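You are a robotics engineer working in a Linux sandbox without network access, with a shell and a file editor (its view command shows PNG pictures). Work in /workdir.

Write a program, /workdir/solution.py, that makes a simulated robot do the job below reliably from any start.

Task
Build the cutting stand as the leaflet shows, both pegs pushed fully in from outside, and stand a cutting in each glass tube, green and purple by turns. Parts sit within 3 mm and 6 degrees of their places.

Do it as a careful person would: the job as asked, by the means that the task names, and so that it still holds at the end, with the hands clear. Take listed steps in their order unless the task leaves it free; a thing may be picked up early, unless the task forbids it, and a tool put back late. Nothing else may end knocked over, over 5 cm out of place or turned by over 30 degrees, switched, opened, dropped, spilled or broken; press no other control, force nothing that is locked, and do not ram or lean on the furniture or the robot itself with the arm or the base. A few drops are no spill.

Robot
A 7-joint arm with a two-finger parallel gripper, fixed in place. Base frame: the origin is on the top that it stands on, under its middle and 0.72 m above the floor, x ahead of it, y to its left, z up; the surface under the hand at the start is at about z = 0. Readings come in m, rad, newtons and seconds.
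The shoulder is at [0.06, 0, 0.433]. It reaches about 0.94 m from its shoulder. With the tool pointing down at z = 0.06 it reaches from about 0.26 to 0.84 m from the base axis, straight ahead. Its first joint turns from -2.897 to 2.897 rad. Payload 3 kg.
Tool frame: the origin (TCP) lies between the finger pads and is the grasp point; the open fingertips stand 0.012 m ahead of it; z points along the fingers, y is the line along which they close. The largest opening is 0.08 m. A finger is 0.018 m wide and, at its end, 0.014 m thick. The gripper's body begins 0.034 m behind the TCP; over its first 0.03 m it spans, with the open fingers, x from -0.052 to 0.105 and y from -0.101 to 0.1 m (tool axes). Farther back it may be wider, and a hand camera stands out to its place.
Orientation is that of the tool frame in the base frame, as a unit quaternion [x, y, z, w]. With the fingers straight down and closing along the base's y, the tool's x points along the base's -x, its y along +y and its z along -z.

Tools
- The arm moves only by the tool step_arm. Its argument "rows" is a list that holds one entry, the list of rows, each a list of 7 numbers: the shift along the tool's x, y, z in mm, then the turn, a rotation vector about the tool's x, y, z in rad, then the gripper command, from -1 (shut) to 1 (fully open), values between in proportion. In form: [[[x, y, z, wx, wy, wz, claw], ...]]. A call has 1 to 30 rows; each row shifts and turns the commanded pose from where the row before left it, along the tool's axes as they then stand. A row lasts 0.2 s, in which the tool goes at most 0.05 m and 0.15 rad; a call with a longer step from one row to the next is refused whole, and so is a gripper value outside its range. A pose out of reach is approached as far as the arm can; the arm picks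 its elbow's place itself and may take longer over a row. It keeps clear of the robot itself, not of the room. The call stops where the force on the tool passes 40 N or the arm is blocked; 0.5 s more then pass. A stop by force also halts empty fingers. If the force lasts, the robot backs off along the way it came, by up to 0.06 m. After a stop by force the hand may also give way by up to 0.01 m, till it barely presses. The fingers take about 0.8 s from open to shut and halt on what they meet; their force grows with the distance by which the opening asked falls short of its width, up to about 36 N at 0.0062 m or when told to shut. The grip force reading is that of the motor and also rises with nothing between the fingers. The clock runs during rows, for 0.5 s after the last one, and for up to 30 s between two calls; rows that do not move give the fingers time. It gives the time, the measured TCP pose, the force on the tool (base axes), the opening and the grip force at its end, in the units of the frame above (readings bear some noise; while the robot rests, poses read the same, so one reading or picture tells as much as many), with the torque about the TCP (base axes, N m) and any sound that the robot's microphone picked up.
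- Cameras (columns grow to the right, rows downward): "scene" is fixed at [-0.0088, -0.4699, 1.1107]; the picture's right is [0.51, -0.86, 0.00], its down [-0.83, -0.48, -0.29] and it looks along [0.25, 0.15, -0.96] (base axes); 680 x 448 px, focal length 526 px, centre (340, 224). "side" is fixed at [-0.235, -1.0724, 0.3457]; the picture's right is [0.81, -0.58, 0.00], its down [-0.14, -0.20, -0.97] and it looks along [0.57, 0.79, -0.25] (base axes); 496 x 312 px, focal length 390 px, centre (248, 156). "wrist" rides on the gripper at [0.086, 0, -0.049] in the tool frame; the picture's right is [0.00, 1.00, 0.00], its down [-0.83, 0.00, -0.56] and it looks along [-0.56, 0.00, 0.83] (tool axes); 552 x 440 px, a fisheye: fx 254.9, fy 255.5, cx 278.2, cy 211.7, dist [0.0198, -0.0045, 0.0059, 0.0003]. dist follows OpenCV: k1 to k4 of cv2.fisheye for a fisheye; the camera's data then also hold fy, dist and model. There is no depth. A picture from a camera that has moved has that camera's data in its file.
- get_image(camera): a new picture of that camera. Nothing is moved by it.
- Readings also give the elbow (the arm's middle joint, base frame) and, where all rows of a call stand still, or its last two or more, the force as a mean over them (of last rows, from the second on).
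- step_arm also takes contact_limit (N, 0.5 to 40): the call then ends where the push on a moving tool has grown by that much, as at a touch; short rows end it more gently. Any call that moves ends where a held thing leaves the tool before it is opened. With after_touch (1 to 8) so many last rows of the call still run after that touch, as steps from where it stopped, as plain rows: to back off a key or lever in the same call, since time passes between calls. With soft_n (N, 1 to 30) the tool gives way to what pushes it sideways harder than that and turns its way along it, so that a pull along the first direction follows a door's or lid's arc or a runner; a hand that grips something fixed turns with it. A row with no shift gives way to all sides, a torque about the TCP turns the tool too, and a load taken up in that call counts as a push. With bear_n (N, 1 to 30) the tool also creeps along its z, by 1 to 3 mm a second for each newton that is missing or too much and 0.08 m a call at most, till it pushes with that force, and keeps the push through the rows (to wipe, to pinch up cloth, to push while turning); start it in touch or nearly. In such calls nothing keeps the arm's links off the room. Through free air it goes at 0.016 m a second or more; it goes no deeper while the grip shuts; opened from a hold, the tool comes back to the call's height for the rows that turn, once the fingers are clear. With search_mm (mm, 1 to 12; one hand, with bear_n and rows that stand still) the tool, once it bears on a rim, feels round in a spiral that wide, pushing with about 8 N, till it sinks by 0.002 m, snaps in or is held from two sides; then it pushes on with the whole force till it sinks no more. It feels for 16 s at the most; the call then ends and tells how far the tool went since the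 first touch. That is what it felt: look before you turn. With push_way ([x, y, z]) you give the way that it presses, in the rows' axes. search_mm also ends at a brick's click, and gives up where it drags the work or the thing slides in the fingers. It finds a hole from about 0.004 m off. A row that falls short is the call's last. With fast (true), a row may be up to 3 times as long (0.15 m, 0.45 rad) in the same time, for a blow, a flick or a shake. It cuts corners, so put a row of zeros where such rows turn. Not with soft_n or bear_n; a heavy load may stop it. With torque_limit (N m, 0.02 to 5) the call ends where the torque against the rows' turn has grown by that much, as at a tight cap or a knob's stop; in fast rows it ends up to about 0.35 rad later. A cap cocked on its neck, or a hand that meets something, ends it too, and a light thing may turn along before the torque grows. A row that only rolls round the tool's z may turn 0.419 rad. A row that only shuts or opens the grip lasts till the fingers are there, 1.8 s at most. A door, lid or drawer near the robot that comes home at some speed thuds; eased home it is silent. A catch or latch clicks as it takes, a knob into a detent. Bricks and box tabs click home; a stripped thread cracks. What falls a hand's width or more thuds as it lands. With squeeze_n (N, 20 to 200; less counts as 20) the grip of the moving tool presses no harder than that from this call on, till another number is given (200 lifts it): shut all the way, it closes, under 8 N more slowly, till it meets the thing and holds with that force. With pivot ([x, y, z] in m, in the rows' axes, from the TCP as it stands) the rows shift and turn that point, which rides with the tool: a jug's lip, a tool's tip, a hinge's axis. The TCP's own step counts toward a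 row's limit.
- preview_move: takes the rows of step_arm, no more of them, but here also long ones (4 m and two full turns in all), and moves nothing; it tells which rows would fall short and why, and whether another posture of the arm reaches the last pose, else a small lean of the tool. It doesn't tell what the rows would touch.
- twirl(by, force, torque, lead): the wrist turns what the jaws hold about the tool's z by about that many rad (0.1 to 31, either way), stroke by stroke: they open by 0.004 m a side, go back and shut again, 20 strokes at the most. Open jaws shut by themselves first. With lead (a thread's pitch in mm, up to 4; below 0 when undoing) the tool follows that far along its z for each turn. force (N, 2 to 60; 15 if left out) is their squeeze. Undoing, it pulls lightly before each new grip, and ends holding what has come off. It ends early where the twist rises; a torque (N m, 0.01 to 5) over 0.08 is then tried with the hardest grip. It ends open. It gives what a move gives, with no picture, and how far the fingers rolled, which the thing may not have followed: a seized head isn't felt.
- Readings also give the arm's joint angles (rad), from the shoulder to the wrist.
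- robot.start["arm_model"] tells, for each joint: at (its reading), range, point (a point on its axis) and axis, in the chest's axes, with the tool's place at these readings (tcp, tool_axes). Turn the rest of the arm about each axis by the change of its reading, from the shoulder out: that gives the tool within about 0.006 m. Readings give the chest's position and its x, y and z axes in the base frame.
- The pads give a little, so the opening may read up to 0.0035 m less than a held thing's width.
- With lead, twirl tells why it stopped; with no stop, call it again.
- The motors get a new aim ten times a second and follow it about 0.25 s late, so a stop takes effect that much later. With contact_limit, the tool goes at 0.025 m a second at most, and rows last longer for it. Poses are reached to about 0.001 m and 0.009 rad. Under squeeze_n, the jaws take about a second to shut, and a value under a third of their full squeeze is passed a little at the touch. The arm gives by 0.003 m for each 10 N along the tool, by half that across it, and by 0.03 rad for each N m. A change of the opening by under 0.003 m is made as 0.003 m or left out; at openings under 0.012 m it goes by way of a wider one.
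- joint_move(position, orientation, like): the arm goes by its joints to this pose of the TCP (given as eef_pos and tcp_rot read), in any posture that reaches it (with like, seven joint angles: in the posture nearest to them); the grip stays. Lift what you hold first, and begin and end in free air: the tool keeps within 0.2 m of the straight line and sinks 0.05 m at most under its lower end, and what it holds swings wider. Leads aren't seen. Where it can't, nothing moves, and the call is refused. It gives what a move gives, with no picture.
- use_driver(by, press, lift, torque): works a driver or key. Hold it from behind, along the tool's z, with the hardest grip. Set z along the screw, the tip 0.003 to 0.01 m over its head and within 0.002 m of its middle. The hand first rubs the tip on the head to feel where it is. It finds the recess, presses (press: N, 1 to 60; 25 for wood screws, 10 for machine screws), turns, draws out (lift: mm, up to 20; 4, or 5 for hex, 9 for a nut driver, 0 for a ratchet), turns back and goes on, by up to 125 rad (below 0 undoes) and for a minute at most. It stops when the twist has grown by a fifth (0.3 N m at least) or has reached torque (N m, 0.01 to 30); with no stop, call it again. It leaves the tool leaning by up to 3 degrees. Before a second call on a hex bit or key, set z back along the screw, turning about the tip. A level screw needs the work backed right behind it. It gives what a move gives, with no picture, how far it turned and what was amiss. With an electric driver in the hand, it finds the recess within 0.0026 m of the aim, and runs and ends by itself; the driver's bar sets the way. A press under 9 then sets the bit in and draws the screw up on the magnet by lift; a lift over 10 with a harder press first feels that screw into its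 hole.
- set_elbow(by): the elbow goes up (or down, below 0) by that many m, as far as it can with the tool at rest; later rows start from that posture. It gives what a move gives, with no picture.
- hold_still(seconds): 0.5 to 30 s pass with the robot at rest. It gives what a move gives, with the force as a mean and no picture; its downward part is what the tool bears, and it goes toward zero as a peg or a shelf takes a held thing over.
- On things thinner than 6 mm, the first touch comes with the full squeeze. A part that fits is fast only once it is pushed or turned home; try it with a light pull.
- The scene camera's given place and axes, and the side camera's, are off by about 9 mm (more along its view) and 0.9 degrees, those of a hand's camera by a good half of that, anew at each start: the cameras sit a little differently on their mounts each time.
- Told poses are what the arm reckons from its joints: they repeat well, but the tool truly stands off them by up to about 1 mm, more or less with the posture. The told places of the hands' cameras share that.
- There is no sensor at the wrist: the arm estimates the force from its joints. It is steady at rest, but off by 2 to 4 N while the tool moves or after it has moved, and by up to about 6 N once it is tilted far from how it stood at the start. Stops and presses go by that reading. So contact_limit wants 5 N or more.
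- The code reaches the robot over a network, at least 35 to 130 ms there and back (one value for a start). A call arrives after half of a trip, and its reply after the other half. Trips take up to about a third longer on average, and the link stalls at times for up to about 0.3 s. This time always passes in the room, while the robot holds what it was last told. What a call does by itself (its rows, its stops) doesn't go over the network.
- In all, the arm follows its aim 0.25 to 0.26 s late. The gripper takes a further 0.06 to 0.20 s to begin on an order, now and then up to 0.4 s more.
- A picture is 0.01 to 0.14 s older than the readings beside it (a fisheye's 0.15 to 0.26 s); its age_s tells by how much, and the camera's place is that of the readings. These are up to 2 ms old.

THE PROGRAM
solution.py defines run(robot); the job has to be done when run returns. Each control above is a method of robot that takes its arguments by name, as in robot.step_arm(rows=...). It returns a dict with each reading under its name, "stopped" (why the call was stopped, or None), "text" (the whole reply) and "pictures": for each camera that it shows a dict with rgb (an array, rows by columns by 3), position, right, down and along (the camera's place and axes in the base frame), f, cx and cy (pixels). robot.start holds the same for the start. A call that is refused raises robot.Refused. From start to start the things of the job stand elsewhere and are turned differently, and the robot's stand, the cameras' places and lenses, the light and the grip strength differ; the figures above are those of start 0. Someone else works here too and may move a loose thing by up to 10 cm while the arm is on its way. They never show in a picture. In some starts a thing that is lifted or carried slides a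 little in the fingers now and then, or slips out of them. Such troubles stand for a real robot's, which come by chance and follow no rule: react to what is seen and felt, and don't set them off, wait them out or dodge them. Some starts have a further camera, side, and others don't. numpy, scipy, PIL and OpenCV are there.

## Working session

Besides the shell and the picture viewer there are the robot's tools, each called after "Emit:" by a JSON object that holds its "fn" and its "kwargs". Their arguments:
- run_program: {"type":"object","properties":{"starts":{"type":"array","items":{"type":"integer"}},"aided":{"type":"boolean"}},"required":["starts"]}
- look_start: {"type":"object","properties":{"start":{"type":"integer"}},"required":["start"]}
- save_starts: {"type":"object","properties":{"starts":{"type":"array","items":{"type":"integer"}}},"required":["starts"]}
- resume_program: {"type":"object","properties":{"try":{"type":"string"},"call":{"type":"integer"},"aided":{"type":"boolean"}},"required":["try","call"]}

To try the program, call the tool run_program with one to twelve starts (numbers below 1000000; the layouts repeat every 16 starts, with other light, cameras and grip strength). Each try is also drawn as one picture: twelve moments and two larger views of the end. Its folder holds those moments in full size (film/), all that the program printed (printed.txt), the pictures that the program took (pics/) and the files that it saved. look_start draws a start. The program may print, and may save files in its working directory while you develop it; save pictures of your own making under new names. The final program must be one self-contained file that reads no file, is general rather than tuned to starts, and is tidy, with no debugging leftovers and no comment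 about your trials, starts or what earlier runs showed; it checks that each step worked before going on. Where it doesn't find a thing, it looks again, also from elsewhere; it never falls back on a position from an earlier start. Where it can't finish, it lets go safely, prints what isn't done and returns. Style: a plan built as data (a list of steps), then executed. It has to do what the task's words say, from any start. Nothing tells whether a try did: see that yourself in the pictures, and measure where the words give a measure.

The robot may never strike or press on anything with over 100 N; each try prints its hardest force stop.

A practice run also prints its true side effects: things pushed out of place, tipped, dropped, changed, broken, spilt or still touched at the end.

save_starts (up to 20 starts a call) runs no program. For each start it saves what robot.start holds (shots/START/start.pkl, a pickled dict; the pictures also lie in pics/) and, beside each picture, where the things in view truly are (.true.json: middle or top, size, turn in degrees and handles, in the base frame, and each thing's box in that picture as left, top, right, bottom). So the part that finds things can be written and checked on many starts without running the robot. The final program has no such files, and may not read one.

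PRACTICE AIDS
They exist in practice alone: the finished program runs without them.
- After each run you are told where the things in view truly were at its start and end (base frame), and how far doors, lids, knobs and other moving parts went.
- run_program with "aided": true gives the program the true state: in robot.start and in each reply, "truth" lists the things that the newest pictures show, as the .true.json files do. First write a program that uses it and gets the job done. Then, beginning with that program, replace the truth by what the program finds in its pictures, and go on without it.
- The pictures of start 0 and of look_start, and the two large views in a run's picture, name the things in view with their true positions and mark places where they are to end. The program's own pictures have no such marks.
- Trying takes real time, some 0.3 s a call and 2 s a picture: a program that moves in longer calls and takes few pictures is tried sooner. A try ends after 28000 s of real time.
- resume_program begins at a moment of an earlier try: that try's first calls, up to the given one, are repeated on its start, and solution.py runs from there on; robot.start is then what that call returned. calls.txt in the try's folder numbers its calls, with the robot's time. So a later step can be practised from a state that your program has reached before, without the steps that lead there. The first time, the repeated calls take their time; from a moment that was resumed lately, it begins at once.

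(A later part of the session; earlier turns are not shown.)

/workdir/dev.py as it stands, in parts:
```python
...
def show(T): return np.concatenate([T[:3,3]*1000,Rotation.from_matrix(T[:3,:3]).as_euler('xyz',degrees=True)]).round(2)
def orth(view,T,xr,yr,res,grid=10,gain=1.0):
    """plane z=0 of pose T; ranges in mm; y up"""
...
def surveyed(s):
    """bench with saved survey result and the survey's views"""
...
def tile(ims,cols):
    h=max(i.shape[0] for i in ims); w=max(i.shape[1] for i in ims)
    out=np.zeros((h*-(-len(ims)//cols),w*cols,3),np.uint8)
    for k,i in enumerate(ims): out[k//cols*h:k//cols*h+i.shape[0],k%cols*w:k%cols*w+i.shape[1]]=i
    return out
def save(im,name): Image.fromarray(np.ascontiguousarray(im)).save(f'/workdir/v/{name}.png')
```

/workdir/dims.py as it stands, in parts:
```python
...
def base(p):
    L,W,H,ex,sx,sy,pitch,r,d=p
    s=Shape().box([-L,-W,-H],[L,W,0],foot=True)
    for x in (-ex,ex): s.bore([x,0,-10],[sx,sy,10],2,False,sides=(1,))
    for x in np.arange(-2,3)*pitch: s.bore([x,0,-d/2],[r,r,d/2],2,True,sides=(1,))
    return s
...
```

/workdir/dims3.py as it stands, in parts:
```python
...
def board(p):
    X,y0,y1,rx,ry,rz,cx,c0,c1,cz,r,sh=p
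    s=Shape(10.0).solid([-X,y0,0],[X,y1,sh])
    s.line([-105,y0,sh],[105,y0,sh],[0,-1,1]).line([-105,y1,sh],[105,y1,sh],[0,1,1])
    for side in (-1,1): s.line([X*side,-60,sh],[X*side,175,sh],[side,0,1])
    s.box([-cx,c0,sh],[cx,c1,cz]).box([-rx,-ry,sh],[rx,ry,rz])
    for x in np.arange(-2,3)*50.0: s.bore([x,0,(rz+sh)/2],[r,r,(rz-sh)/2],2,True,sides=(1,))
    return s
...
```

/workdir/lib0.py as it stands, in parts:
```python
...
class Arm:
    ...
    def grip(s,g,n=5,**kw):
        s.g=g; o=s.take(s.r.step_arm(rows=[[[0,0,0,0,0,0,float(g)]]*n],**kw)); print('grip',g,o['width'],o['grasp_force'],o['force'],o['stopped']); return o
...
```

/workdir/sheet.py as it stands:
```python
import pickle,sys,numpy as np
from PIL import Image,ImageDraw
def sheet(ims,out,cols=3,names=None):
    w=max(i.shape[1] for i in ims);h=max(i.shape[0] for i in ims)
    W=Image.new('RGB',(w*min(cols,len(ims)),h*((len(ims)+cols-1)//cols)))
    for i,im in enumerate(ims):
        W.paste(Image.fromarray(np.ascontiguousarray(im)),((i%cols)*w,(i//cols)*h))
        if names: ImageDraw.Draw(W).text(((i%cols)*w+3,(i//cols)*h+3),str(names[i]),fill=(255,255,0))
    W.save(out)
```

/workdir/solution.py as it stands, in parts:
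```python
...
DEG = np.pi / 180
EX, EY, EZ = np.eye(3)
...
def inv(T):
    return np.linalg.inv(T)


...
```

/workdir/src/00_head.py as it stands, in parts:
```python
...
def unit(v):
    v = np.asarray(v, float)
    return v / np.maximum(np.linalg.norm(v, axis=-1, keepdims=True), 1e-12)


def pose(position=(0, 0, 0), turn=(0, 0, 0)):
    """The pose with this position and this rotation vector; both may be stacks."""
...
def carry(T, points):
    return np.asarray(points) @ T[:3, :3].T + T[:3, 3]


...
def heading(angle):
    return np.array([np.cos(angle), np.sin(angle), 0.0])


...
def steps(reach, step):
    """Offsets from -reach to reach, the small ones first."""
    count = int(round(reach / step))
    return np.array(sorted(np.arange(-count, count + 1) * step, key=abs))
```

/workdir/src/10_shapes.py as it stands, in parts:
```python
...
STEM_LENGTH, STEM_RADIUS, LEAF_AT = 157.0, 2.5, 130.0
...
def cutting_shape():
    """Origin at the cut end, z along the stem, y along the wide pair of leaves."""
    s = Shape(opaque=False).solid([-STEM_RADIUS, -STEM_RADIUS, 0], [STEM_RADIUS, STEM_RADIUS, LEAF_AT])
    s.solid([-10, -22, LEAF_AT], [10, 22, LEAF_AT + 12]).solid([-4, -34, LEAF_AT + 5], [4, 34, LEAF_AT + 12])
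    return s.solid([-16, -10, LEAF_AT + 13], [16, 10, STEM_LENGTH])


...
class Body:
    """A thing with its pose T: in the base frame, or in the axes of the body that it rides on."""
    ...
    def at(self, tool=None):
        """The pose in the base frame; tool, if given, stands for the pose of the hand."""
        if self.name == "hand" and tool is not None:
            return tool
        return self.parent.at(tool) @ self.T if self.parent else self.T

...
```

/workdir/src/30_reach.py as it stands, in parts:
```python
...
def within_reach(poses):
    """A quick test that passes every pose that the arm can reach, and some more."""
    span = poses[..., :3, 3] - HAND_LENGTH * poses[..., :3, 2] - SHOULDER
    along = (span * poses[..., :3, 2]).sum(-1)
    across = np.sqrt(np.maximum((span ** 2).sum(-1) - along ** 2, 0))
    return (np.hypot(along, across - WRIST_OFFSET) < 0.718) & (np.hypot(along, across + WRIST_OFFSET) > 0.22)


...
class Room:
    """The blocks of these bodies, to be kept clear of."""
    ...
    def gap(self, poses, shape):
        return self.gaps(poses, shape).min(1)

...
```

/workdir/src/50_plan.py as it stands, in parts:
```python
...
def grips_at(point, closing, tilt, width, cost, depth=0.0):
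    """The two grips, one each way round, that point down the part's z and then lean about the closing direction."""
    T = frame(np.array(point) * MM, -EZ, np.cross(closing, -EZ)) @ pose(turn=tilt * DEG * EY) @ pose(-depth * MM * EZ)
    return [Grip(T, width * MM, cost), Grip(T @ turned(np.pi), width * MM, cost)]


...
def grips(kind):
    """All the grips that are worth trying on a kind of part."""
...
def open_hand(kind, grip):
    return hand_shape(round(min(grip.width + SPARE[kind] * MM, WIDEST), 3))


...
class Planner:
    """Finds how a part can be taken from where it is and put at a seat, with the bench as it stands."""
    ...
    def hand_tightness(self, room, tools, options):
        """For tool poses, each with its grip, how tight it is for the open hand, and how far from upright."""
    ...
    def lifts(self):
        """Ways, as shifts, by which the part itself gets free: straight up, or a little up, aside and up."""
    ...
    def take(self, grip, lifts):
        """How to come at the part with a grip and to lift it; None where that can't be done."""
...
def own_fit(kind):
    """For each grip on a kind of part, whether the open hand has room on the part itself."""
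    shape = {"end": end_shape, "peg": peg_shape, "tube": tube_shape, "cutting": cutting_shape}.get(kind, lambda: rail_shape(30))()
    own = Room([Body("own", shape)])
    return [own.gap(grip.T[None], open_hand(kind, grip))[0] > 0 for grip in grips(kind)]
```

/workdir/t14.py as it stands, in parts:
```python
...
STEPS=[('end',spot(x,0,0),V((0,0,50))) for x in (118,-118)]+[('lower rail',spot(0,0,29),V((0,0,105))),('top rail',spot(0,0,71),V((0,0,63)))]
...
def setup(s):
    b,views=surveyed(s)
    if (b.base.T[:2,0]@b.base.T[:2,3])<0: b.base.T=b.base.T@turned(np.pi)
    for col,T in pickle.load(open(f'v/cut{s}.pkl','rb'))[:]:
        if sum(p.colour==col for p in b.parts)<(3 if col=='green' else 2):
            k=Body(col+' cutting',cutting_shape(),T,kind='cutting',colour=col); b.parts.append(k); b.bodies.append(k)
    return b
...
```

View /workdir/start0/pics/000_scene.png

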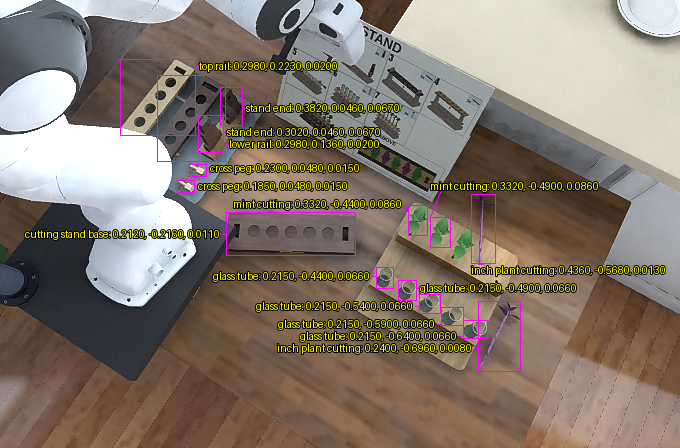

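View /workdir/start0/pics/000_side.png

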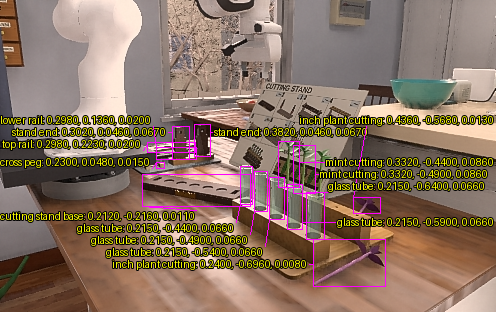

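```bash
cd /workdir && cat > t15.py <<'E'
from t14 import *
for s in map(int,sys.argv[1:]):
    b=setup(s); print('start',s,'base',show(b.base.T)[[0,1,5]].round(),'board',show(b.board.T)[[0,1,5]].round())
    for name,T,way in STEPS[:11]:
        p=[p for p in b.parts if p.name==name and p.parent is not b.base][0]; p.parent=b.base; p.T=T
    for p in b.parts:
        if p.kind!='cutting': continue
        pl=Planner(b,p); L=pl.lifts(); o=grips('cutting')
        tools=p.at()@np.array([g.T for g in o]); c=pl.hand_tightness(pl.room,tools,o); ok=np.isfinite(c)&np.array(own_fit('cutting'))
        n=0
        if L:
            for i in np.nonzero(ok)[0][np.argsort(c[ok])][:40]:
                n+=pl.take(o[i],L) is not None
        Tb=inv(b.board.T)@p.at()
        print('  ',p.colour[:3],'foot',(Tb[:3,3]*1e3).round(),'dir',Tb[:3,2].round(2),'r',np.linalg.norm(carry(p.at(),[0,0,.11])[:2]).round(2),'lifts',len(L),'reach',within_reach(tools).sum(),'free',ok.sum(),'takes/40',n)
E
(python t15.py 0 1 2 3 4 5 6 7 > v/p15a.txt 2>&1 &) ; python t15.py 8 9 10 11 12 13 14 15 > v/p15b.txt 2>&1; sleep 8; cat v/p15a.txt v/p15b.txt
```

```text
start 0 base [ 212. -215.  -61.] board [ 215. -539.  -90.]
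   gre foot [-99. 116.   9.] dir [-0.02  0.01  1.  ] r 0.55 lifts 23 reach 1704 free 18 takes/40 10
   gre foot [-48. 114.   9.] dir [-0.02  0.03  1.  ] r 0.59 lifts 21 reach 1590 free 44 takes/40 14
   gre foot [  2. 115.   9.] dir [-0.03  0.03  1.  ] r 0.63 lifts 23 reach 1422 free 99 takes/40 24
   pur foot [ 60. 146.  12.] dir [-0.41  0.91  0.01] r 0.72 lifts 14 reach 842 free 37 takes/40 26
   pur foot [158. -55.   2.] dir [-0.02  1.    0.09] r 0.75 lifts 17 reach 724 free 25 takes/40 23
start 1 base [556.  72.  50.] board [760. 287.  45.]
   gre foot [-51. 115.   9.] dir [0.   0.01 1.  ] r 0.72 lifts 25 reach 1142 free 115 takes/40 25
   gre foot [-138.  229.    2.] dir [-0.2  -0.97  0.09] r 0.62 lifts 7 reach 1200 free 1 takes/40 1
   gre foot [-51.  96.  11.] dir [ 0.95 -0.31  0.08] r 0.84 lifts 23 reach 188 free 0 takes/40 0
   pur foot [42. 71. 90.] dir [ 0.15  0.88 -0.45] r 0.82 lifts 12 reach 646 free 71 takes/40 28
   pur foot [144. 224.   1.] dir [-0.99 -0.08  0.13] r 0.78 lifts 21 reach 784 free 8 takes/40 8
start 2 base [ 241. -280.  -89.] board [ 214. -659.  -93.]
   gre foot [-50. 115.   9.] dir [-0.01  0.02  1.  ] r 0.7 lifts 23 reach 1142 free 160 takes/40 30
   gre foot [  1. 114.   8.] dir [-0.01  0.03  1.  ] r 0.74 lifts 23 reach 996 free 44 takes/40 20
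   gre foot [-68.  27.  10.] dir [-0.63  0.77  0.04] r 0.62 lifts 10 reach 1104 free 0 takes/40 0
   pur foot [-1. 69. 10.] dir [1.   0.02 0.03] r 0.82 lifts 7 reach 132 free 0 takes/40 0
   pur foot [202. 172.   2.] dir [-0.99  0.07  0.14] r 0.86 lifts 15 reach 196 free 0 takes/40 0
start 3 base [350. 314.  85.] board [335. 640.  90.]
   gre foot [ 42. 255.   2.] dir [0.99 0.1  0.1 ] r 0.79 lifts 10 reach 170 free 0 takes/40 0
   gre foot [-151.  202.    3.] dir [ 0.09 -0.99  0.12] r 0.55 lifts 6 reach 1204 free 0 takes/40 0
   gre foot [ 51. 111.  83.] dir [-0.84  0.37 -0.4 ] r 0.63 lifts 16 reach 1272 free 0 takes/40 0
   pur foot [ 50. 114.   7.] dir [0.03 0.03 1.  ] r 0.73 lifts 25 reach 1028 free 155 takes/40 36
   pur foot [240. 133.   2.] dir [-0.63  0.77  0.09] r 0.82 lifts 16 reach 404 free 1 takes/40 1
start 4 base [333. 339. 100.] board [335. 689.  90.]
   gre foot [-49. 114.   8.] dir [ 0.01 -0.03  1.  ] r 0.68 lifts 23 reach 1178 free 176 takes/40 17
   gre foot [  2. 115.   8.] dir [-0.03  0.01  1.  ] r 0.72 lifts 22 reach 1034 free 51 takes/40 0
   gre foot [-25. 152. 125.] dir [-0.5  -0.55 -0.66] r 0.66 lifts 3 reach 1040 free 2 takes/40 1
   pur foot [101. 114.   8.] dir [-0.03  0.02  1.  ] r 0.82 lifts 24 reach 732 free 10 takes/40 0
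   pur foot [ 98. 130.  11.] dir [-0.5   0.86  0.03] r 0.74 lifts 19 reach 804 free 6 takes/40 4
start 5 base [ 409. -316.   -1.] board [ 739. -335.   -0.]
   gre foot [-126.   28.   11.] dir [-0.29  0.96  0.04] r 0.62 lifts 9 reach 1390 free 24 takes/40 24
   gre foot [-36. 153.  10.] dir [-0.81  0.58  0.04] r 0.63 lifts 5 reach 1506 free 9 takes/40 9
   gre foot [111. 195.  10.] dir [-0.97  0.22  0.04] r 0.75 lifts 15 reach 1044 free 15 takes/40 15
   pur foot [ 53. 113.   8.] dir [-0.03  0.04  1.  ] r 0.82 lifts 23 reach 876 free 150 takes/40 32
   pur foot [101. 116.   8.] dir [-0.03  0.    1.  ] r 0.87 lifts 23 reach 716 free 46 takes/40 0
start 6 base [314. 353.  82.] board [336. 702.  91.]
   gre foot [  1. 114.   9.] dir [-0.03  0.02  1.  ] r 0.73 lifts 25 reach 1008 free 144 takes/40 32
   gre foot [-110.  222.    9.] dir [-0.33 -0.94  0.04] r 0.6 lifts 4 reach 1142 free 0 takes/40 0
   gre foot [-42. 188.  10.] dir [0.19 0.98 0.03] r 0.68 lifts 10 reach 862 free 0 takes/40 0
   pur foot [ 6. 42. 11.] dir [0.96 0.28 0.03] r 0.85 lifts 15 reach 74 free 0 takes/40 0
   pur foot [192. 150.   2.] dir [-0.75  0.66  0.09] r 0.82 lifts 19 reach 372 free 0 takes/40 0
start 7 base [347.  54.  41.] board [ 124. -190. -135.]
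   gre foot [  2. 114.   9.] dir [-0.02  0.04  1.  ] r 0.34 lifts 23 reach 1920 free 225 takes/40 27
   gre foot [-16. 289.   2.] dir [-0.33 -0.93  0.14] r 0.41 lifts 13 reach 1908 free 15 takes/40 12
   gre foot [-115.  134.   13.] dir [-0.09  1.    0.01] r 0.47 lifts 0 reach 1600 free 10 takes/40 0
   pur foot [ 50. 115.   9.] dir [-0.01  0.02  1.  ] r 0.35 lifts 23 reach 1920 free 302 takes/40 40
   pur foot [190. 100.   2.] dir [-0.96 -0.24  0.14] r 0.32 lifts 19 reach 1920 free 0 takes/40 0
start 8 base [ 221. -108. -103.] board [ 215. -440.  -90.]
   gre foot [-142.   22.    3.] dir [-0.17  0.98  0.1 ] r 0.44 lifts 12 reach 1574 free 15 takes/40 15
   gre foot [ 42. 190.   9.] dir [-0.84  0.54  0.05] r 0.61 lifts 9 reach 1214 free 16 takes/40 16
   gre foot [-122.  303.  108.] dir [ 0.35 -0.7  -0.62] r 0.57 lifts 10 reach 1286 free 71 takes/40 26
   pur foot [ 53. 114.   8.] dir [-0.04  0.03  1.  ] r 0.59 lifts 25 reach 1586 free 287 takes/40 33
   pur foot [191.  85.   1.] dir [-0.6   0.79  0.13] r 0.68 lifts 15 reach 990 free 6 takes/40 2
start 9 base [339. 367. 106.] board [336. 690.  90.]
   gre foot [  2. 114.  10.] dir [-0.03  0.04  1.  ] r 0.72 lifts 23 reach 1038 free 187 takes/40 27
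   gre foot [-132.  193.    3.] dir [-0.07 -0.99  0.11] r 0.61 lifts 7 reach 1082 free 0 takes/40 0
   gre foot [-104.  226.    2.] dir [ 0.95 -0.29  0.14] r 0.7 lifts 11 reach 554 free 2 takes/40 0
   pur foot [ 54. 116.   9.] dir [-0.07 -0.03  1.  ] r 0.77 lifts 20 reach 896 free 45 takes/40 0
   pur foot [142.  12.   1.] dir [-0.52  0.7   0.48] r 0.81 lifts 13 reach 544 free 0 takes/40 0
start 10 base [ 399. -341.    4.] board [ 753. -336.    2.]
   gre foot [-50. 114.   8.] dir [-0.    0.04  1.  ] r 0.73 lifts 23 reach 1148 free 208 takes/40 32
   gre foot [ -3. 111.   7.] dir [0.03 0.06 1.  ] r 0.78 lifts 23 reach 972 free 79 takes/40 0
   gre foot [-67. 139.  10.] dir [-0.88  0.47  0.04] r 0.6 lifts 5 reach 1608 free 15 takes/40 14
   pur foot [-34. 211.   1.] dir [0.99 0.1  0.11] r 0.83 lifts 20 reach 278 free 4 takes/40 1
   pur foot [171. 172.   1.] dir [-0.44 -0.88  0.15] r 0.91 lifts 5 reach 52 free 0 takes/40 0
start 11 base [319. 381.  86.] board [332. 691.  92.]
   gre foot [-100.  118.    8.] dir [ 0. -0.  1.] r 0.63 lifts 23 reach 1418 free 102 takes/40 12
   gre foot [-46. 116.   7.] dir [-0.05  0.02  1.  ] r 0.67 lifts 22 reach 1220 free 30 takes/40 0
   gre foot [  6. 155.  11.] dir [0.75 0.67 0.02] r 0.78 lifts 15 reach 374 free 8 takes/40 4
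   pur foot [ 51. 114.   8.] dir [-0.02  0.03  1.  ] r 0.77 lifts 24 reach 900 free 34 takes/40 0
   pur foot [ 2. 41. 12.] dir [ 1.   -0.04  0.01] r 0.85 lifts 7 reach 32 free 0 takes/40 0
start 12 base [327. 377.  76.] board [335. 689.  90.]
   gre foot [-41. 166.  34.] dir [-0.98  0.16 -0.14] r 0.56 lifts 19 reach 1528 free 14 takes/40 14
   gre foot [-299.  238.    1.] dir [ 0.9  -0.41  0.11] r 0.51 lifts 0 reach 1326 free 4 takes/40 0
   gre foot [-95. 227.   0.] dir [ 0.94 -0.32  0.15] r 0.71 lifts 0 reach 532 free 0 takes/40 0
   pur foot [ 65. 156.  39.] dir [-0.89  0.44 -0.14] r 0.67 lifts 4 reach 1166 free 0 takes/40 0
   pur foot [220. 118.   2.] dir [-0.86  0.49  0.13] r 0.83 lifts 15 reach 244 free 0 takes/40 0
start 13 base [341. 351.  90.] board [335. 691.  90.]
   gre foot [-41.  71.  11.] dir [-0.96  0.29  0.04] r 0.59 lifts 9 reach 1528 free 0 takes/40 0
   gre foot [-14. 167.  11.] dir [-0.88  0.47  0.02] r 0.59 lifts 7 reach 1466 free 0 takes/40 0
   gre foot [-249.  178.    1.] dir [ 0.99 -0.03  0.15] r 0.57 lifts 12 reach 1114 free 26 takes/40 26
   pur foot [ -6. 185.  10.] dir [0.96 0.29 0.02] r 0.8 lifts 19 reach 176 free 0 takes/40 0
   pur foot [168. 174.   2.] dir [-0.5  -0.86  0.14] r 0.84 lifts 25 reach 412 free 0 takes/40 0
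start 14 base [337. 390.  66.] board [335. 690.  90.]
   gre foot [-50. 114.   9.] dir [-0.01  0.02  1.  ] r 0.68 lifts 23 reach 1214 free 224 takes/40 26
   gre foot [ -3. 112.   8.] dir [0.02 0.04 1.  ] r 0.72 lifts 21 reach 1042 free 85 takes/40 0
   gre foot [-172.  194.    3.] dir [ 0.39 -0.91  0.14] r 0.61 lifts 6 reach 1048 free 0 takes/40 0
   pur foot [ 51. 114.   8.] dir [-0.02  0.03  1.  ] r 0.77 lifts 23 reach 888 free 34 takes/40 0
   pur foot [ 38. 213.   3.] dir [0.39 0.92 0.07] r 0.77 lifts 20 reach 474 free 0 takes/40 0
start 15 base [ 213. -323.  -75.] board [ 215. -638.  -90.]
   gre foot [119. 203.   9.] dir [-0.95  0.32  0.05] r 0.79 lifts 20 reach 704 free 18 takes/40 18
   gre foot [-19. 322.   3.] dir [-0.29 -0.95  0.14] r 0.73 lifts 12 reach 994 free 1 takes/40 1
   gre foot [-88. 157.   9.] dir [-1.   -0.02  0.04] r 0.58 lifts 11 reach 1542 free 2 takes/40 2
   pur foot [ 52. 114.   8.] dir [-0.03  0.03  1.  ] r 0.76 lifts 25 reach 948 free 145 takes/40 35
   pur foot [101. 253.   8.] dir [ 0.38 -0.92  0.05] r 0.86 lifts 17 reach 272 free 0 takes/40 0
```

```bash
cd /workdir && cat > t16.py <<'E'
from t14 import *
import dev
W=[]
for yaw,tilt,height,depth in itertools.product(range(0,360,15),range(30,151,15),range(10,121,12),(5,9.5)):
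    W+=grips_at((0,0,height),heading(yaw*DEG),tilt,2*STEM_RADIUS,abs(height-90)/60+0.1*(depth-4),depth)
own=Room([Body('own',cutting_shape())]); TT=np.array([g.T for g in W]); okown=own.gap(TT,open_hand('cutting',W[0]))>0
for s in map(int,sys.argv[1:]):
    b=setup(s); print('start',s)
    for name,T,way in STEPS[:11]:
        p=[p for p in b.parts if p.name==name and p.parent is not b.base][0]; p.parent=b.base; p.T=T
    left=[p for p in b.parts if p.kind=='cutting']
    for rnd in range(5):
      prog=False
      for p in list(left):
        t=time.time()
        pl=Planner(b,p); L=pl.lifts()
        tools=p.at()@TT; c=pl.hand_tightness(pl.room,tools,W)+np.array([g.cost for g in W]); ok=np.isfinite(c)&okown
        r=None;n=0
        if L:
            for i in np.nonzero(ok)[0][np.argsort(c[ok])][:150]:
                r=pl.take(W[i],L); n+=1
                if r: break
        Tb=inv(b.board.T)@p.at()
        if r or rnd==4 or not prog and rnd>0:
            print('  ',rnd,p.colour[:3],'foot',(Tb[:3,3]*1e3).round(),'dir',Tb[:3,2].round(2),'lifts',len(L),'free',ok.sum(),'tried',n,('cost %.1f h %.0f tilt %.0f'%(c[i]+r.cost,carry(r.grip.T,[0,0,.005])[2]*1e3,np.degrees(np.arccos(-tools[i][2,2])))) if r else 'NONE',round(time.time()-t,1),flush=True)
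        if r: left.remove(p); b.bodies.remove(p); prog=True
      if not prog and rnd>0: break
E
(python t16.py 0 1 2 3 4 5 6 7 > v/p16a.txt 2>&1 &) ; python t16.py 8 9 10 11 12 13 14 15 > v/p16b.txt 2>&1; sleep 8; cat v/p16a.txt v/p16b.txt
```

```text
start 0
   0 gre foot [-99. 116.   9.] dir [-0.02  0.01  1.  ] lifts 23 free 18 tried 1 cost 1.1 h 94 tilt 46 0.4
   0 gre foot [-48. 114.   9.] dir [-0.02  0.03  1.  ] lifts 23 free 91 tried 1 cost 1.0 h 94 tilt 46 0.3
   0 gre foot [  2. 115.   9.] dir [-0.03  0.03  1.  ] lifts 25 free 202 tried 1 cost 1.8 h 94 tilt 44 0.2
   0 pur foot [ 60. 146.  12.] dir [-0.41  0.91  0.01] lifts 14 free 76 tried 1 cost 0.3 h 94 tilt 3 0.2
   0 pur foot [158. -55.   2.] dir [-0.02  1.    0.09] lifts 17 free 37 tried 1 cost 1.2 h 95 tilt 10 0.1
start 1
   0 gre foot [-51. 115.   9.] dir [0.   0.01 1.  ] lifts 25 free 101 tried 1 cost 1.1 h 94 tilt 45 0.4
   0 gre foot [-138.  229.    2.] dir [-0.2  -0.97  0.09] lifts 7 free 4 tried 1 cost 2.0 h 118 tilt 10 0.5
   0 pur foot [42. 71. 90.] dir [ 0.15  0.88 -0.45] lifts 12 free 346 tried 1 cost 0.9 h 94 tilt 5 0.3
   0 pur foot [144. 224.   1.] dir [-0.99 -0.08  0.13] lifts 15 free 16 tried 1 cost 1.5 h 106 tilt 11 0.2
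   1 gre foot [-51.  96.  11.] dir [ 0.95 -0.31  0.08] lifts 25 free 0 tried 0 NONE 0.3
start 2
   0 gre foot [-50. 115.   9.] dir [-0.01  0.02  1.  ] lifts 23 free 146 tried 1 cost 0.8 h 94 tilt 46 0.2
   0 gre foot [  1. 114.   8.] dir [-0.01  0.03  1.  ] lifts 25 free 128 tried 1 cost 0.7 h 94 tilt 46 0.2
   1 gre foot [-68.  27.  10.] dir [-0.63  0.77  0.04] lifts 10 free 0 tried 0 NONE 0.3
   1 pur foot [-1. 69. 10.] dir [1.   0.02 0.03] lifts 7 free 0 tried 0 NONE 0.2
   1 pur foot [202. 172.   2.] dir [-0.99  0.07  0.14] lifts 15 free 0 tried 0 NONE 0.0
start 3
   0 gre foot [-151.  202.    3.] dir [ 0.09 -0.99  0.12] lifts 6 free 2 tried 1 cost 3.4 h 58 tilt 14 0.4
   0 gre foot [ 51. 111.  83.] dir [-0.84  0.37 -0.4 ] lifts 16 free 38 tried 4 cost 9.3 h 22 tilt 28 0.3
   0 pur foot [ 50. 114.   7.] dir [0.03 0.03 1.  ] lifts 25 free 137 tried 1 cost 0.9 h 94 tilt 43 0.1
   1 gre foot [ 42. 255.   2.] dir [0.99 0.1  0.1 ] lifts 10 free 0 tried 0 NONE 0.2
   1 pur foot [240. 133.   2.] dir [-0.63  0.77  0.09] lifts 16 free 0 tried 0 NONE 0.1
start 4
   0 gre foot [-49. 114.   8.] dir [ 0.01 -0.03  1.  ] lifts 23 free 173 tried 1 cost 1.4 h 106 tilt 60 0.4
   0 gre foot [  2. 115.   8.] dir [-0.03  0.01  1.  ] lifts 24 free 111 tried 1 cost 0.7 h 82 tilt 60 0.2
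   0 gre foot [-25. 152. 125.] dir [-0.5  -0.55 -0.66] lifts 8 free 1055 tried 1 cost 0.7 h 82 tilt 4 0.2
   0 pur foot [101. 114.   8.] dir [-0.03  0.02  1.  ] lifts 25 free 123 tried 1 cost 0.6 h 94 tilt 47 0.1
   0 pur foot [ 98. 130.  11.] dir [-0.5   0.86  0.03] lifts 22 free 9 tried 1 cost 1.4 h 118 tilt 17 0.1
start 5
   0 gre foot [-126.   28.   11.] dir [-0.29  0.96  0.04] lifts 9 free 18 tried 1 cost 1.1 h 108 tilt 28 0.4
   0 gre foot [-36. 153.  10.] dir [-0.81  0.58  0.04] lifts 5 free 17 tried 1 cost 1.2 h 94 tilt 14 0.2
   0 gre foot [111. 195.  10.] dir [-0.97  0.22  0.04] lifts 15 free 20 tried 1 cost 1.1 h 106 tilt 12 0.1
   0 pur foot [ 53. 113.   8.] dir [-0.03  0.04  1.  ] lifts 23 free 156 tried 1 cost 0.9 h 94 tilt 47 0.1
   0 pur foot [101. 116.   8.] dir [-0.03  0.    1.  ] lifts 25 free 130 tried 1 cost 0.5 h 94 tilt 47 0.1
start 6
   0 gre foot [  1. 114.   9.] dir [-0.03  0.02  1.  ] lifts 25 free 128 tried 1 cost 1.1 h 94 tilt 46 0.2
   0 gre foot [-110.  222.    9.] dir [-0.33 -0.94  0.04] lifts 4 free 4 tried 2 cost 1.9 h 70 tilt 11 0.3
   0 gre foot [-42. 188.  10.] dir [0.19 0.98 0.03] lifts 10 free 5 tried 1 cost 3.2 h 34 tilt 3 0.2
   1 pur foot [ 6. 42. 11.] dir [0.96 0.28 0.03] lifts 15 free 0 tried 0 NONE 0.1
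   1 pur foot [192. 150.   2.] dir [-0.75  0.66  0.09] lifts 19 free 0 tried 0 NONE 0.1
start 7
   0 gre foot [  2. 114.   9.] dir [-0.02  0.04  1.  ] lifts 23 free 224 tried 1 cost 0.7 h 94 tilt 46 1.0
   0 gre foot [-16. 289.   2.] dir [-0.33 -0.93  0.14] lifts 14 free 62 tried 1 cost 1.0 h 82 tilt 9 0.7
   0 pur foot [ 50. 115.   9.] dir [-0.01  0.02  1.  ] lifts 25 free 377 tried 1 cost 0.4 h 94 tilt 44 0.6
   0 pur foot [190. 100.   2.] dir [-0.96 -0.24  0.14] lifts 24 free 2 tried 1 cost 3.5 h 46 tilt 11 0.6
   1 gre foot [-115.  134.   13.] dir [-0.09  1.    0.01] lifts 0 free 30 tried 0 NONE 0.5
start 8
   0 gre foot [-142.   22.    3.] dir [-0.17  0.98  0.1 ] lifts 12 free 19 tried 1 cost 1.2 h 107 tilt 15 0.5
   0 gre foot [ 42. 190.   9.] dir [-0.84  0.54  0.05] lifts 9 free 29 tried 1 cost 4.4 h 94 tilt 23 0.4
   0 gre foot [-122.  303.  108.] dir [ 0.35 -0.7  -0.62] lifts 10 free 179 tried 1 cost 0.2 h 94 tilt 11 0.2
   0 pur foot [ 53. 114.   8.] dir [-0.04  0.03  1.  ] lifts 25 free 289 tried 1 cost 0.4 h 94 tilt 43 0.2
   0 pur foot [191.  85.   1.] dir [-0.6   0.79  0.13] lifts 15 free 11 tried 1 cost 1.2 h 95 tilt 16 0.2
start 9
   0 gre foot [  2. 114.  10.] dir [-0.03  0.04  1.  ] lifts 23 free 169 tried 1 cost 1.1 h 94 tilt 46 0.2
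   0 gre foot [-104.  226.    2.] dir [ 0.95 -0.29  0.14] lifts 11 free 7 tried 1 cost 1.4 h 106 tilt 16 0.2
   0 pur foot [ 54. 116.   9.] dir [-0.07 -0.03  1.  ] lifts 22 free 141 tried 1 cost 3.2 h 94 tilt 49 0.2
   0 pur foot [142.  12.   1.] dir [-0.52  0.7   0.48] lifts 7 free 6 tried 1 cost 1.6 h 82 tilt 17 0.1
   1 gre foot [-132.  193.    3.] dir [-0.07 -0.99  0.11] lifts 7 free 0 tried 0 NONE 0.3
start 10
   0 gre foot [-50. 114.   8.] dir [-0.    0.04  1.  ] lifts 23 free 196 tried 1 cost 0.9 h 94 tilt 45 0.3
   0 gre foot [ -3. 111.   7.] dir [0.03 0.06 1.  ] lifts 25 free 201 tried 1 cost 0.8 h 94 tilt 43 0.2
   0 gre foot [-67. 139.  10.] dir [-0.88  0.47  0.04] lifts 5 free 17 tried 1 cost 1.0 h 106 tilt 17 0.3
   0 pur foot [-34. 211.   1.] dir [0.99 0.1  0.11] lifts 20 free 12 tried 1 cost 3.8 h 118 tilt 18 0.1
   1 pur foot [171. 172.   1.] dir [-0.44 -0.88  0.15] lifts 5 free 0 tried 0 NONE 0.0
start 11
   0 gre foot [-100.  118.    8.] dir [ 0. -0.  1.] lifts 23 free 85 tried 1 cost 1.3 h 94 tilt 45 0.4
   0 gre foot [-46. 116.   7.] dir [-0.05  0.02  1.  ] lifts 24 free 83 tried 1 cost 1.1 h 94 tilt 48 0.2
   0 gre foot [  6. 155.  11.] dir [0.75 0.67 0.02] lifts 15 free 10 tried 1 cost 3.4 h 118 tilt 12 0.2
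   0 pur foot [ 51. 114.   8.] dir [-0.02  0.03  1.  ] lifts 25 free 149 tried 1 cost 0.9 h 94 tilt 46 0.1
   1 pur foot [ 2. 41. 12.] dir [ 1.   -0.04  0.01] lifts 7 free 0 tried 0 NONE 0.1
start 12
   0 gre foot [-41. 166.  34.] dir [-0.98  0.16 -0.14] lifts 19 free 50 tried 1 cost 1.2 h 106 tilt 17 0.5
   0 pur foot [ 65. 156.  39.] dir [-0.89  0.44 -0.14] lifts 4 free 18 tried 1 cost 1.9 h 10 tilt 21 0.3
   1 gre foot [-299.  238.    1.] dir [ 0.9  -0.41  0.11] lifts 0 free 4 tried 0 NONE 0.3
   1 gre foot [-95. 227.   0.] dir [ 0.94 -0.32  0.15] lifts 5 free 0 tried 0 NONE 0.2
   1 pur foot [220. 118.   2.] dir [-0.86  0.49  0.13] lifts 15 free 0 tried 0 NONE 0.1
start 13
   0 gre foot [-249.  178.    1.] dir [ 0.99 -0.03  0.15] lifts 12 free 39 tried 1 cost 0.7 h 94 tilt 13 0.5
   1 gre foot [-41.  71.  11.] dir [-0.96  0.29  0.04] lifts 9 free 0 tried 0 NONE 0.3
   1 gre foot [-14. 167.  11.] dir [-0.88  0.47  0.02] lifts 7 free 0 tried 0 NONE 0.2
   1 pur foot [ -6. 185.  10.] dir [0.96 0.29 0.02] lifts 19 free 0 tried 0 NONE 0.2
   1 pur foot [168. 174.   2.] dir [-0.5  -0.86  0.14] lifts 25 free 0 tried 0 NONE 0.1
start 14
   0 gre foot [-50. 114.   9.] dir [-0.01  0.02  1.  ] lifts 23 free 204 tried 1 cost 1.2 h 94 tilt 46 0.3
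   0 gre foot [ -3. 112.   8.] dir [0.02 0.04 1.  ] lifts 23 free 195 tried 1 cost 1.1 h 94 tilt 44 0.2
   0 gre foot [-172.  194.    3.] dir [ 0.39 -0.91  0.14] lifts 6 free 8 tried 1 cost 2.4 h 58 tilt 9 0.3
   0 pur foot [ 51. 114.   8.] dir [-0.02  0.03  1.  ] lifts 25 free 159 tried 1 cost 1.0 h 94 tilt 46 0.1
   1 pur foot [ 38. 213.   3.] dir [0.39 0.92 0.07] lifts 20 free 0 tried 0 NONE 0.1
start 15
   0 gre foot [119. 203.   9.] dir [-0.95  0.32  0.05] lifts 20 free 19 tried 1 cost 1.0 h 95 tilt 14 0.2
   0 gre foot [-19. 322.   3.] dir [-0.29 -0.95  0.14] lifts 16 free 4 tried 4 cost 6.0 h 108 tilt 24 0.3
   0 gre foot [-88. 157.   9.] dir [-1.   -0.02  0.04] lifts 12 free 2 tried 1 cost 1.8 h 81 tilt 19 0.4
   0 pur foot [ 52. 114.   8.] dir [-0.03  0.03  1.  ] lifts 25 free 144 tried 1 cost 0.7 h 94 tilt 46 0.1
   1 pur foot [101. 253.   8.] dir [ 0.38 -0.92  0.05] lifts 17 free 0 tried 0 NONE 0.1
```

```bash
cd /workdir && cat > t16.py <<'E'
from t14 import *
import dev
OPEN=float(sys.argv[1]); dev.SPARE['cutting']=OPEN
def wide(T):
    up=T[:3,:3].T@EZ; y0=np.degrees(np.arctan2(up[1],up[0]))+90
    W=[]
    ys=(y0+steps(48,4)) if abs(up[2])<.6 else range(0,360,15)
    for yaw,tilt,height,depth in itertools.product(ys,range(40,141,10),range(10,123,14),(5,8,10)):
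        W+=grips_at((0,0,height),heading(yaw*DEG),tilt,2*STEM_RADIUS,abs(height-90)/60+0.1*(depth-4),depth)
    return W
own=Room([Body('own',cutting_shape())])
for s in map(int,sys.argv[2:]):
    b=setup(s); print('start',s)
    for name,T,way in STEPS[:11]:
        p=[p for p in b.parts if p.name==name and p.parent is not b.base][0]; p.parent=b.base; p.T=T
    left=[p for p in b.parts if p.kind=='cutting']
    for p in list(left):
        if p.at()[2,2]>.9: left.remove(p); b.bodies.remove(p)
    for rnd in range(5):
      prog=False
      for p in list(left):
        t=time.time(); W=wide(p.at()); TT=np.array([g.T for g in W])
        pl=Planner(b,p); L=pl.lifts()
        tools=p.at()@TT; c=pl.hand_tightness(pl.room,tools,W)+np.array([g.cost for g in W]); ok=np.isfinite(c)
        if ok.any(): ok[ok]=own.gap(TT[ok],open_hand('cutting',W[0]))>-.003
        r=None;n=0
        if L:
            for i in np.nonzero(ok)[0][np.argsort(c[ok])][:150]:
                r=pl.take(W[i],L); n+=1
                if r: break
        Tb=inv(b.board.T)@p.at()
        if (r and c[i]+r.cost>2.5) or rnd==4 or not r and not prog and rnd>0:
            print('  ',rnd,p.colour[:3],'foot',(Tb[:3,3]*1e3).round(),'dir',Tb[:3,2].round(2),'lifts',len(L),'free',ok.sum(),'tried',n,('cost %.1f h %.0f tilt %.0f'%(c[i]+r.cost,carry(W[i].T,[0,0,.005])[2]*1e3,np.degrees(np.arccos(-tools[i][2,2])))) if r else 'NONE',round(time.time()-t,1),flush=True)
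        if r: left.remove(p); b.bodies.remove(p); prog=True
      if not prog and rnd>0: break
E
(python t16.py 8 1 2 3 6 7 9 > v/p16a.txt 2>&1 &) ; python t16.py 8 10 11 12 13 14 15 > v/p16b.txt 2>&1; sleep 8; cat v/p16a.txt v/p16b.txt
```

```text
start 1
start 2
   1 gre foot [-68.  27.  10.] dir [-0.63  0.77  0.04] lifts 10 free 0 tried 0 NONE 1.6
   1 pur foot [-1. 69. 10.] dir [1.   0.02 0.03] lifts 7 free 0 tried 0 NONE 1.2
   1 pur foot [202. 172.   2.] dir [-0.99  0.07  0.14] lifts 15 free 0 tried 0 NONE 0.8
start 3
   0 gre foot [-151.  202.    3.] dir [ 0.09 -0.99  0.12] lifts 6 free 37 tried 25 cost 4.1 h 66 tilt 14 1.9
   0 pur foot [240. 133.   2.] dir [-0.63  0.77  0.09] lifts 16 free 1 tried 1 cost 5.8 h 110 tilt 22 0.8
   1 gre foot [ 42. 255.   2.] dir [0.99 0.1  0.1 ] lifts 10 free 0 tried 0 NONE 1.0
start 6
   0 gre foot [-42. 188.  10.] dir [0.19 0.98 0.03] lifts 10 free 55 tried 1 cost 2.8 h 38 tilt 8 1.2
   1 pur foot [ 6. 42. 11.] dir [0.96 0.28 0.03] lifts 15 free 0 tried 0 NONE 0.9
   1 pur foot [192. 150.   2.] dir [-0.75  0.66  0.09] lifts 19 free 6 tried 6 NONE 0.8
start 7
   1 gre foot [-115.  134.   13.] dir [-0.09  1.    0.01] lifts 0 free 158 tried 0 NONE 1.5
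start 9
   0 gre foot [-132.  193.    3.] dir [-0.07 -0.99  0.11] lifts 7 free 2 tried 1 cost 4.7 h 108 tilt 14 1.7
start 10
   1 pur foot [171. 172.   1.] dir [-0.44 -0.88  0.15] lifts 5 free 0 tried 0 NONE 0.7
start 11
   1 pur foot [ 2. 41. 12.] dir [ 1.   -0.04  0.01] lifts 7 free 0 tried 0 NONE 1.0
start 12
   1 gre foot [-299.  238.    1.] dir [ 0.9  -0.41  0.11] lifts 0 free 62 tried 0 NONE 1.3
   1 gre foot [-95. 227.   0.] dir [ 0.94 -0.32  0.15] lifts 5 free 0 tried 0 NONE 1.3
   1 pur foot [220. 118.   2.] dir [-0.86  0.49  0.13] lifts 15 free 0 tried 0 NONE 0.8
start 13
   0 gre foot [-41.  71.  11.] dir [-0.96  0.29  0.04] lifts 9 free 14 tried 9 cost 3.6 h 110 tilt 24 1.8
   1 gre foot [-14. 167.  11.] dir [-0.88  0.47  0.02] lifts 7 free 0 tried 0 NONE 1.2
   1 pur foot [ -6. 185.  10.] dir [0.96 0.29 0.02] lifts 19 free 0 tried 0 NONE 1.1
   1 pur foot [168. 174.   2.] dir [-0.5  -0.86  0.14] lifts 25 free 0 tried 0 NONE 0.8
start 14
   0 pur foot [ 38. 213.   3.] dir [0.39 0.92 0.07] lifts 20 free 2 tried 1 cost 2.7 h 24 tilt 4 0.9
start 15
   0 gre foot [-88. 157.   9.] dir [-1.   -0.02  0.04] lifts 12 free 24 tried 6 cost 2.8 h 66 tilt 5 1.2
   1 pur foot [101. 253.   8.] dir [ 0.38 -0.92  0.05] lifts 17 free 0 tried 0 NONE 0.7
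```

```bash
cd /workdir && cat > t17.py <<'E'
from t14 import *
ims=[]
for s in map(int,sys.argv[1:]):
    b,views=surveyed(s)
    best=None
    # most vertical view of the board
    for v in views[3:8]:
        c=carry(b.board.T,[0,.13,0]); sc=unit(v.eye-c)[2]
        if best is None or sc>best[0]: best=(sc,v)
    im=orth(best[1],b.board.T@pose([0,0,.01]),(-330,270),(-60,400),1.0,grid=50,gain=1.2)
    cv2.putText(im,str(s),(30,40),0,1,(255,0,0),2); ims.append(im)
save(tile(ims,3),'hard')
E
python t17.py 1 2 3 6 7 9 10 11 12
```

```text
(no output)
```

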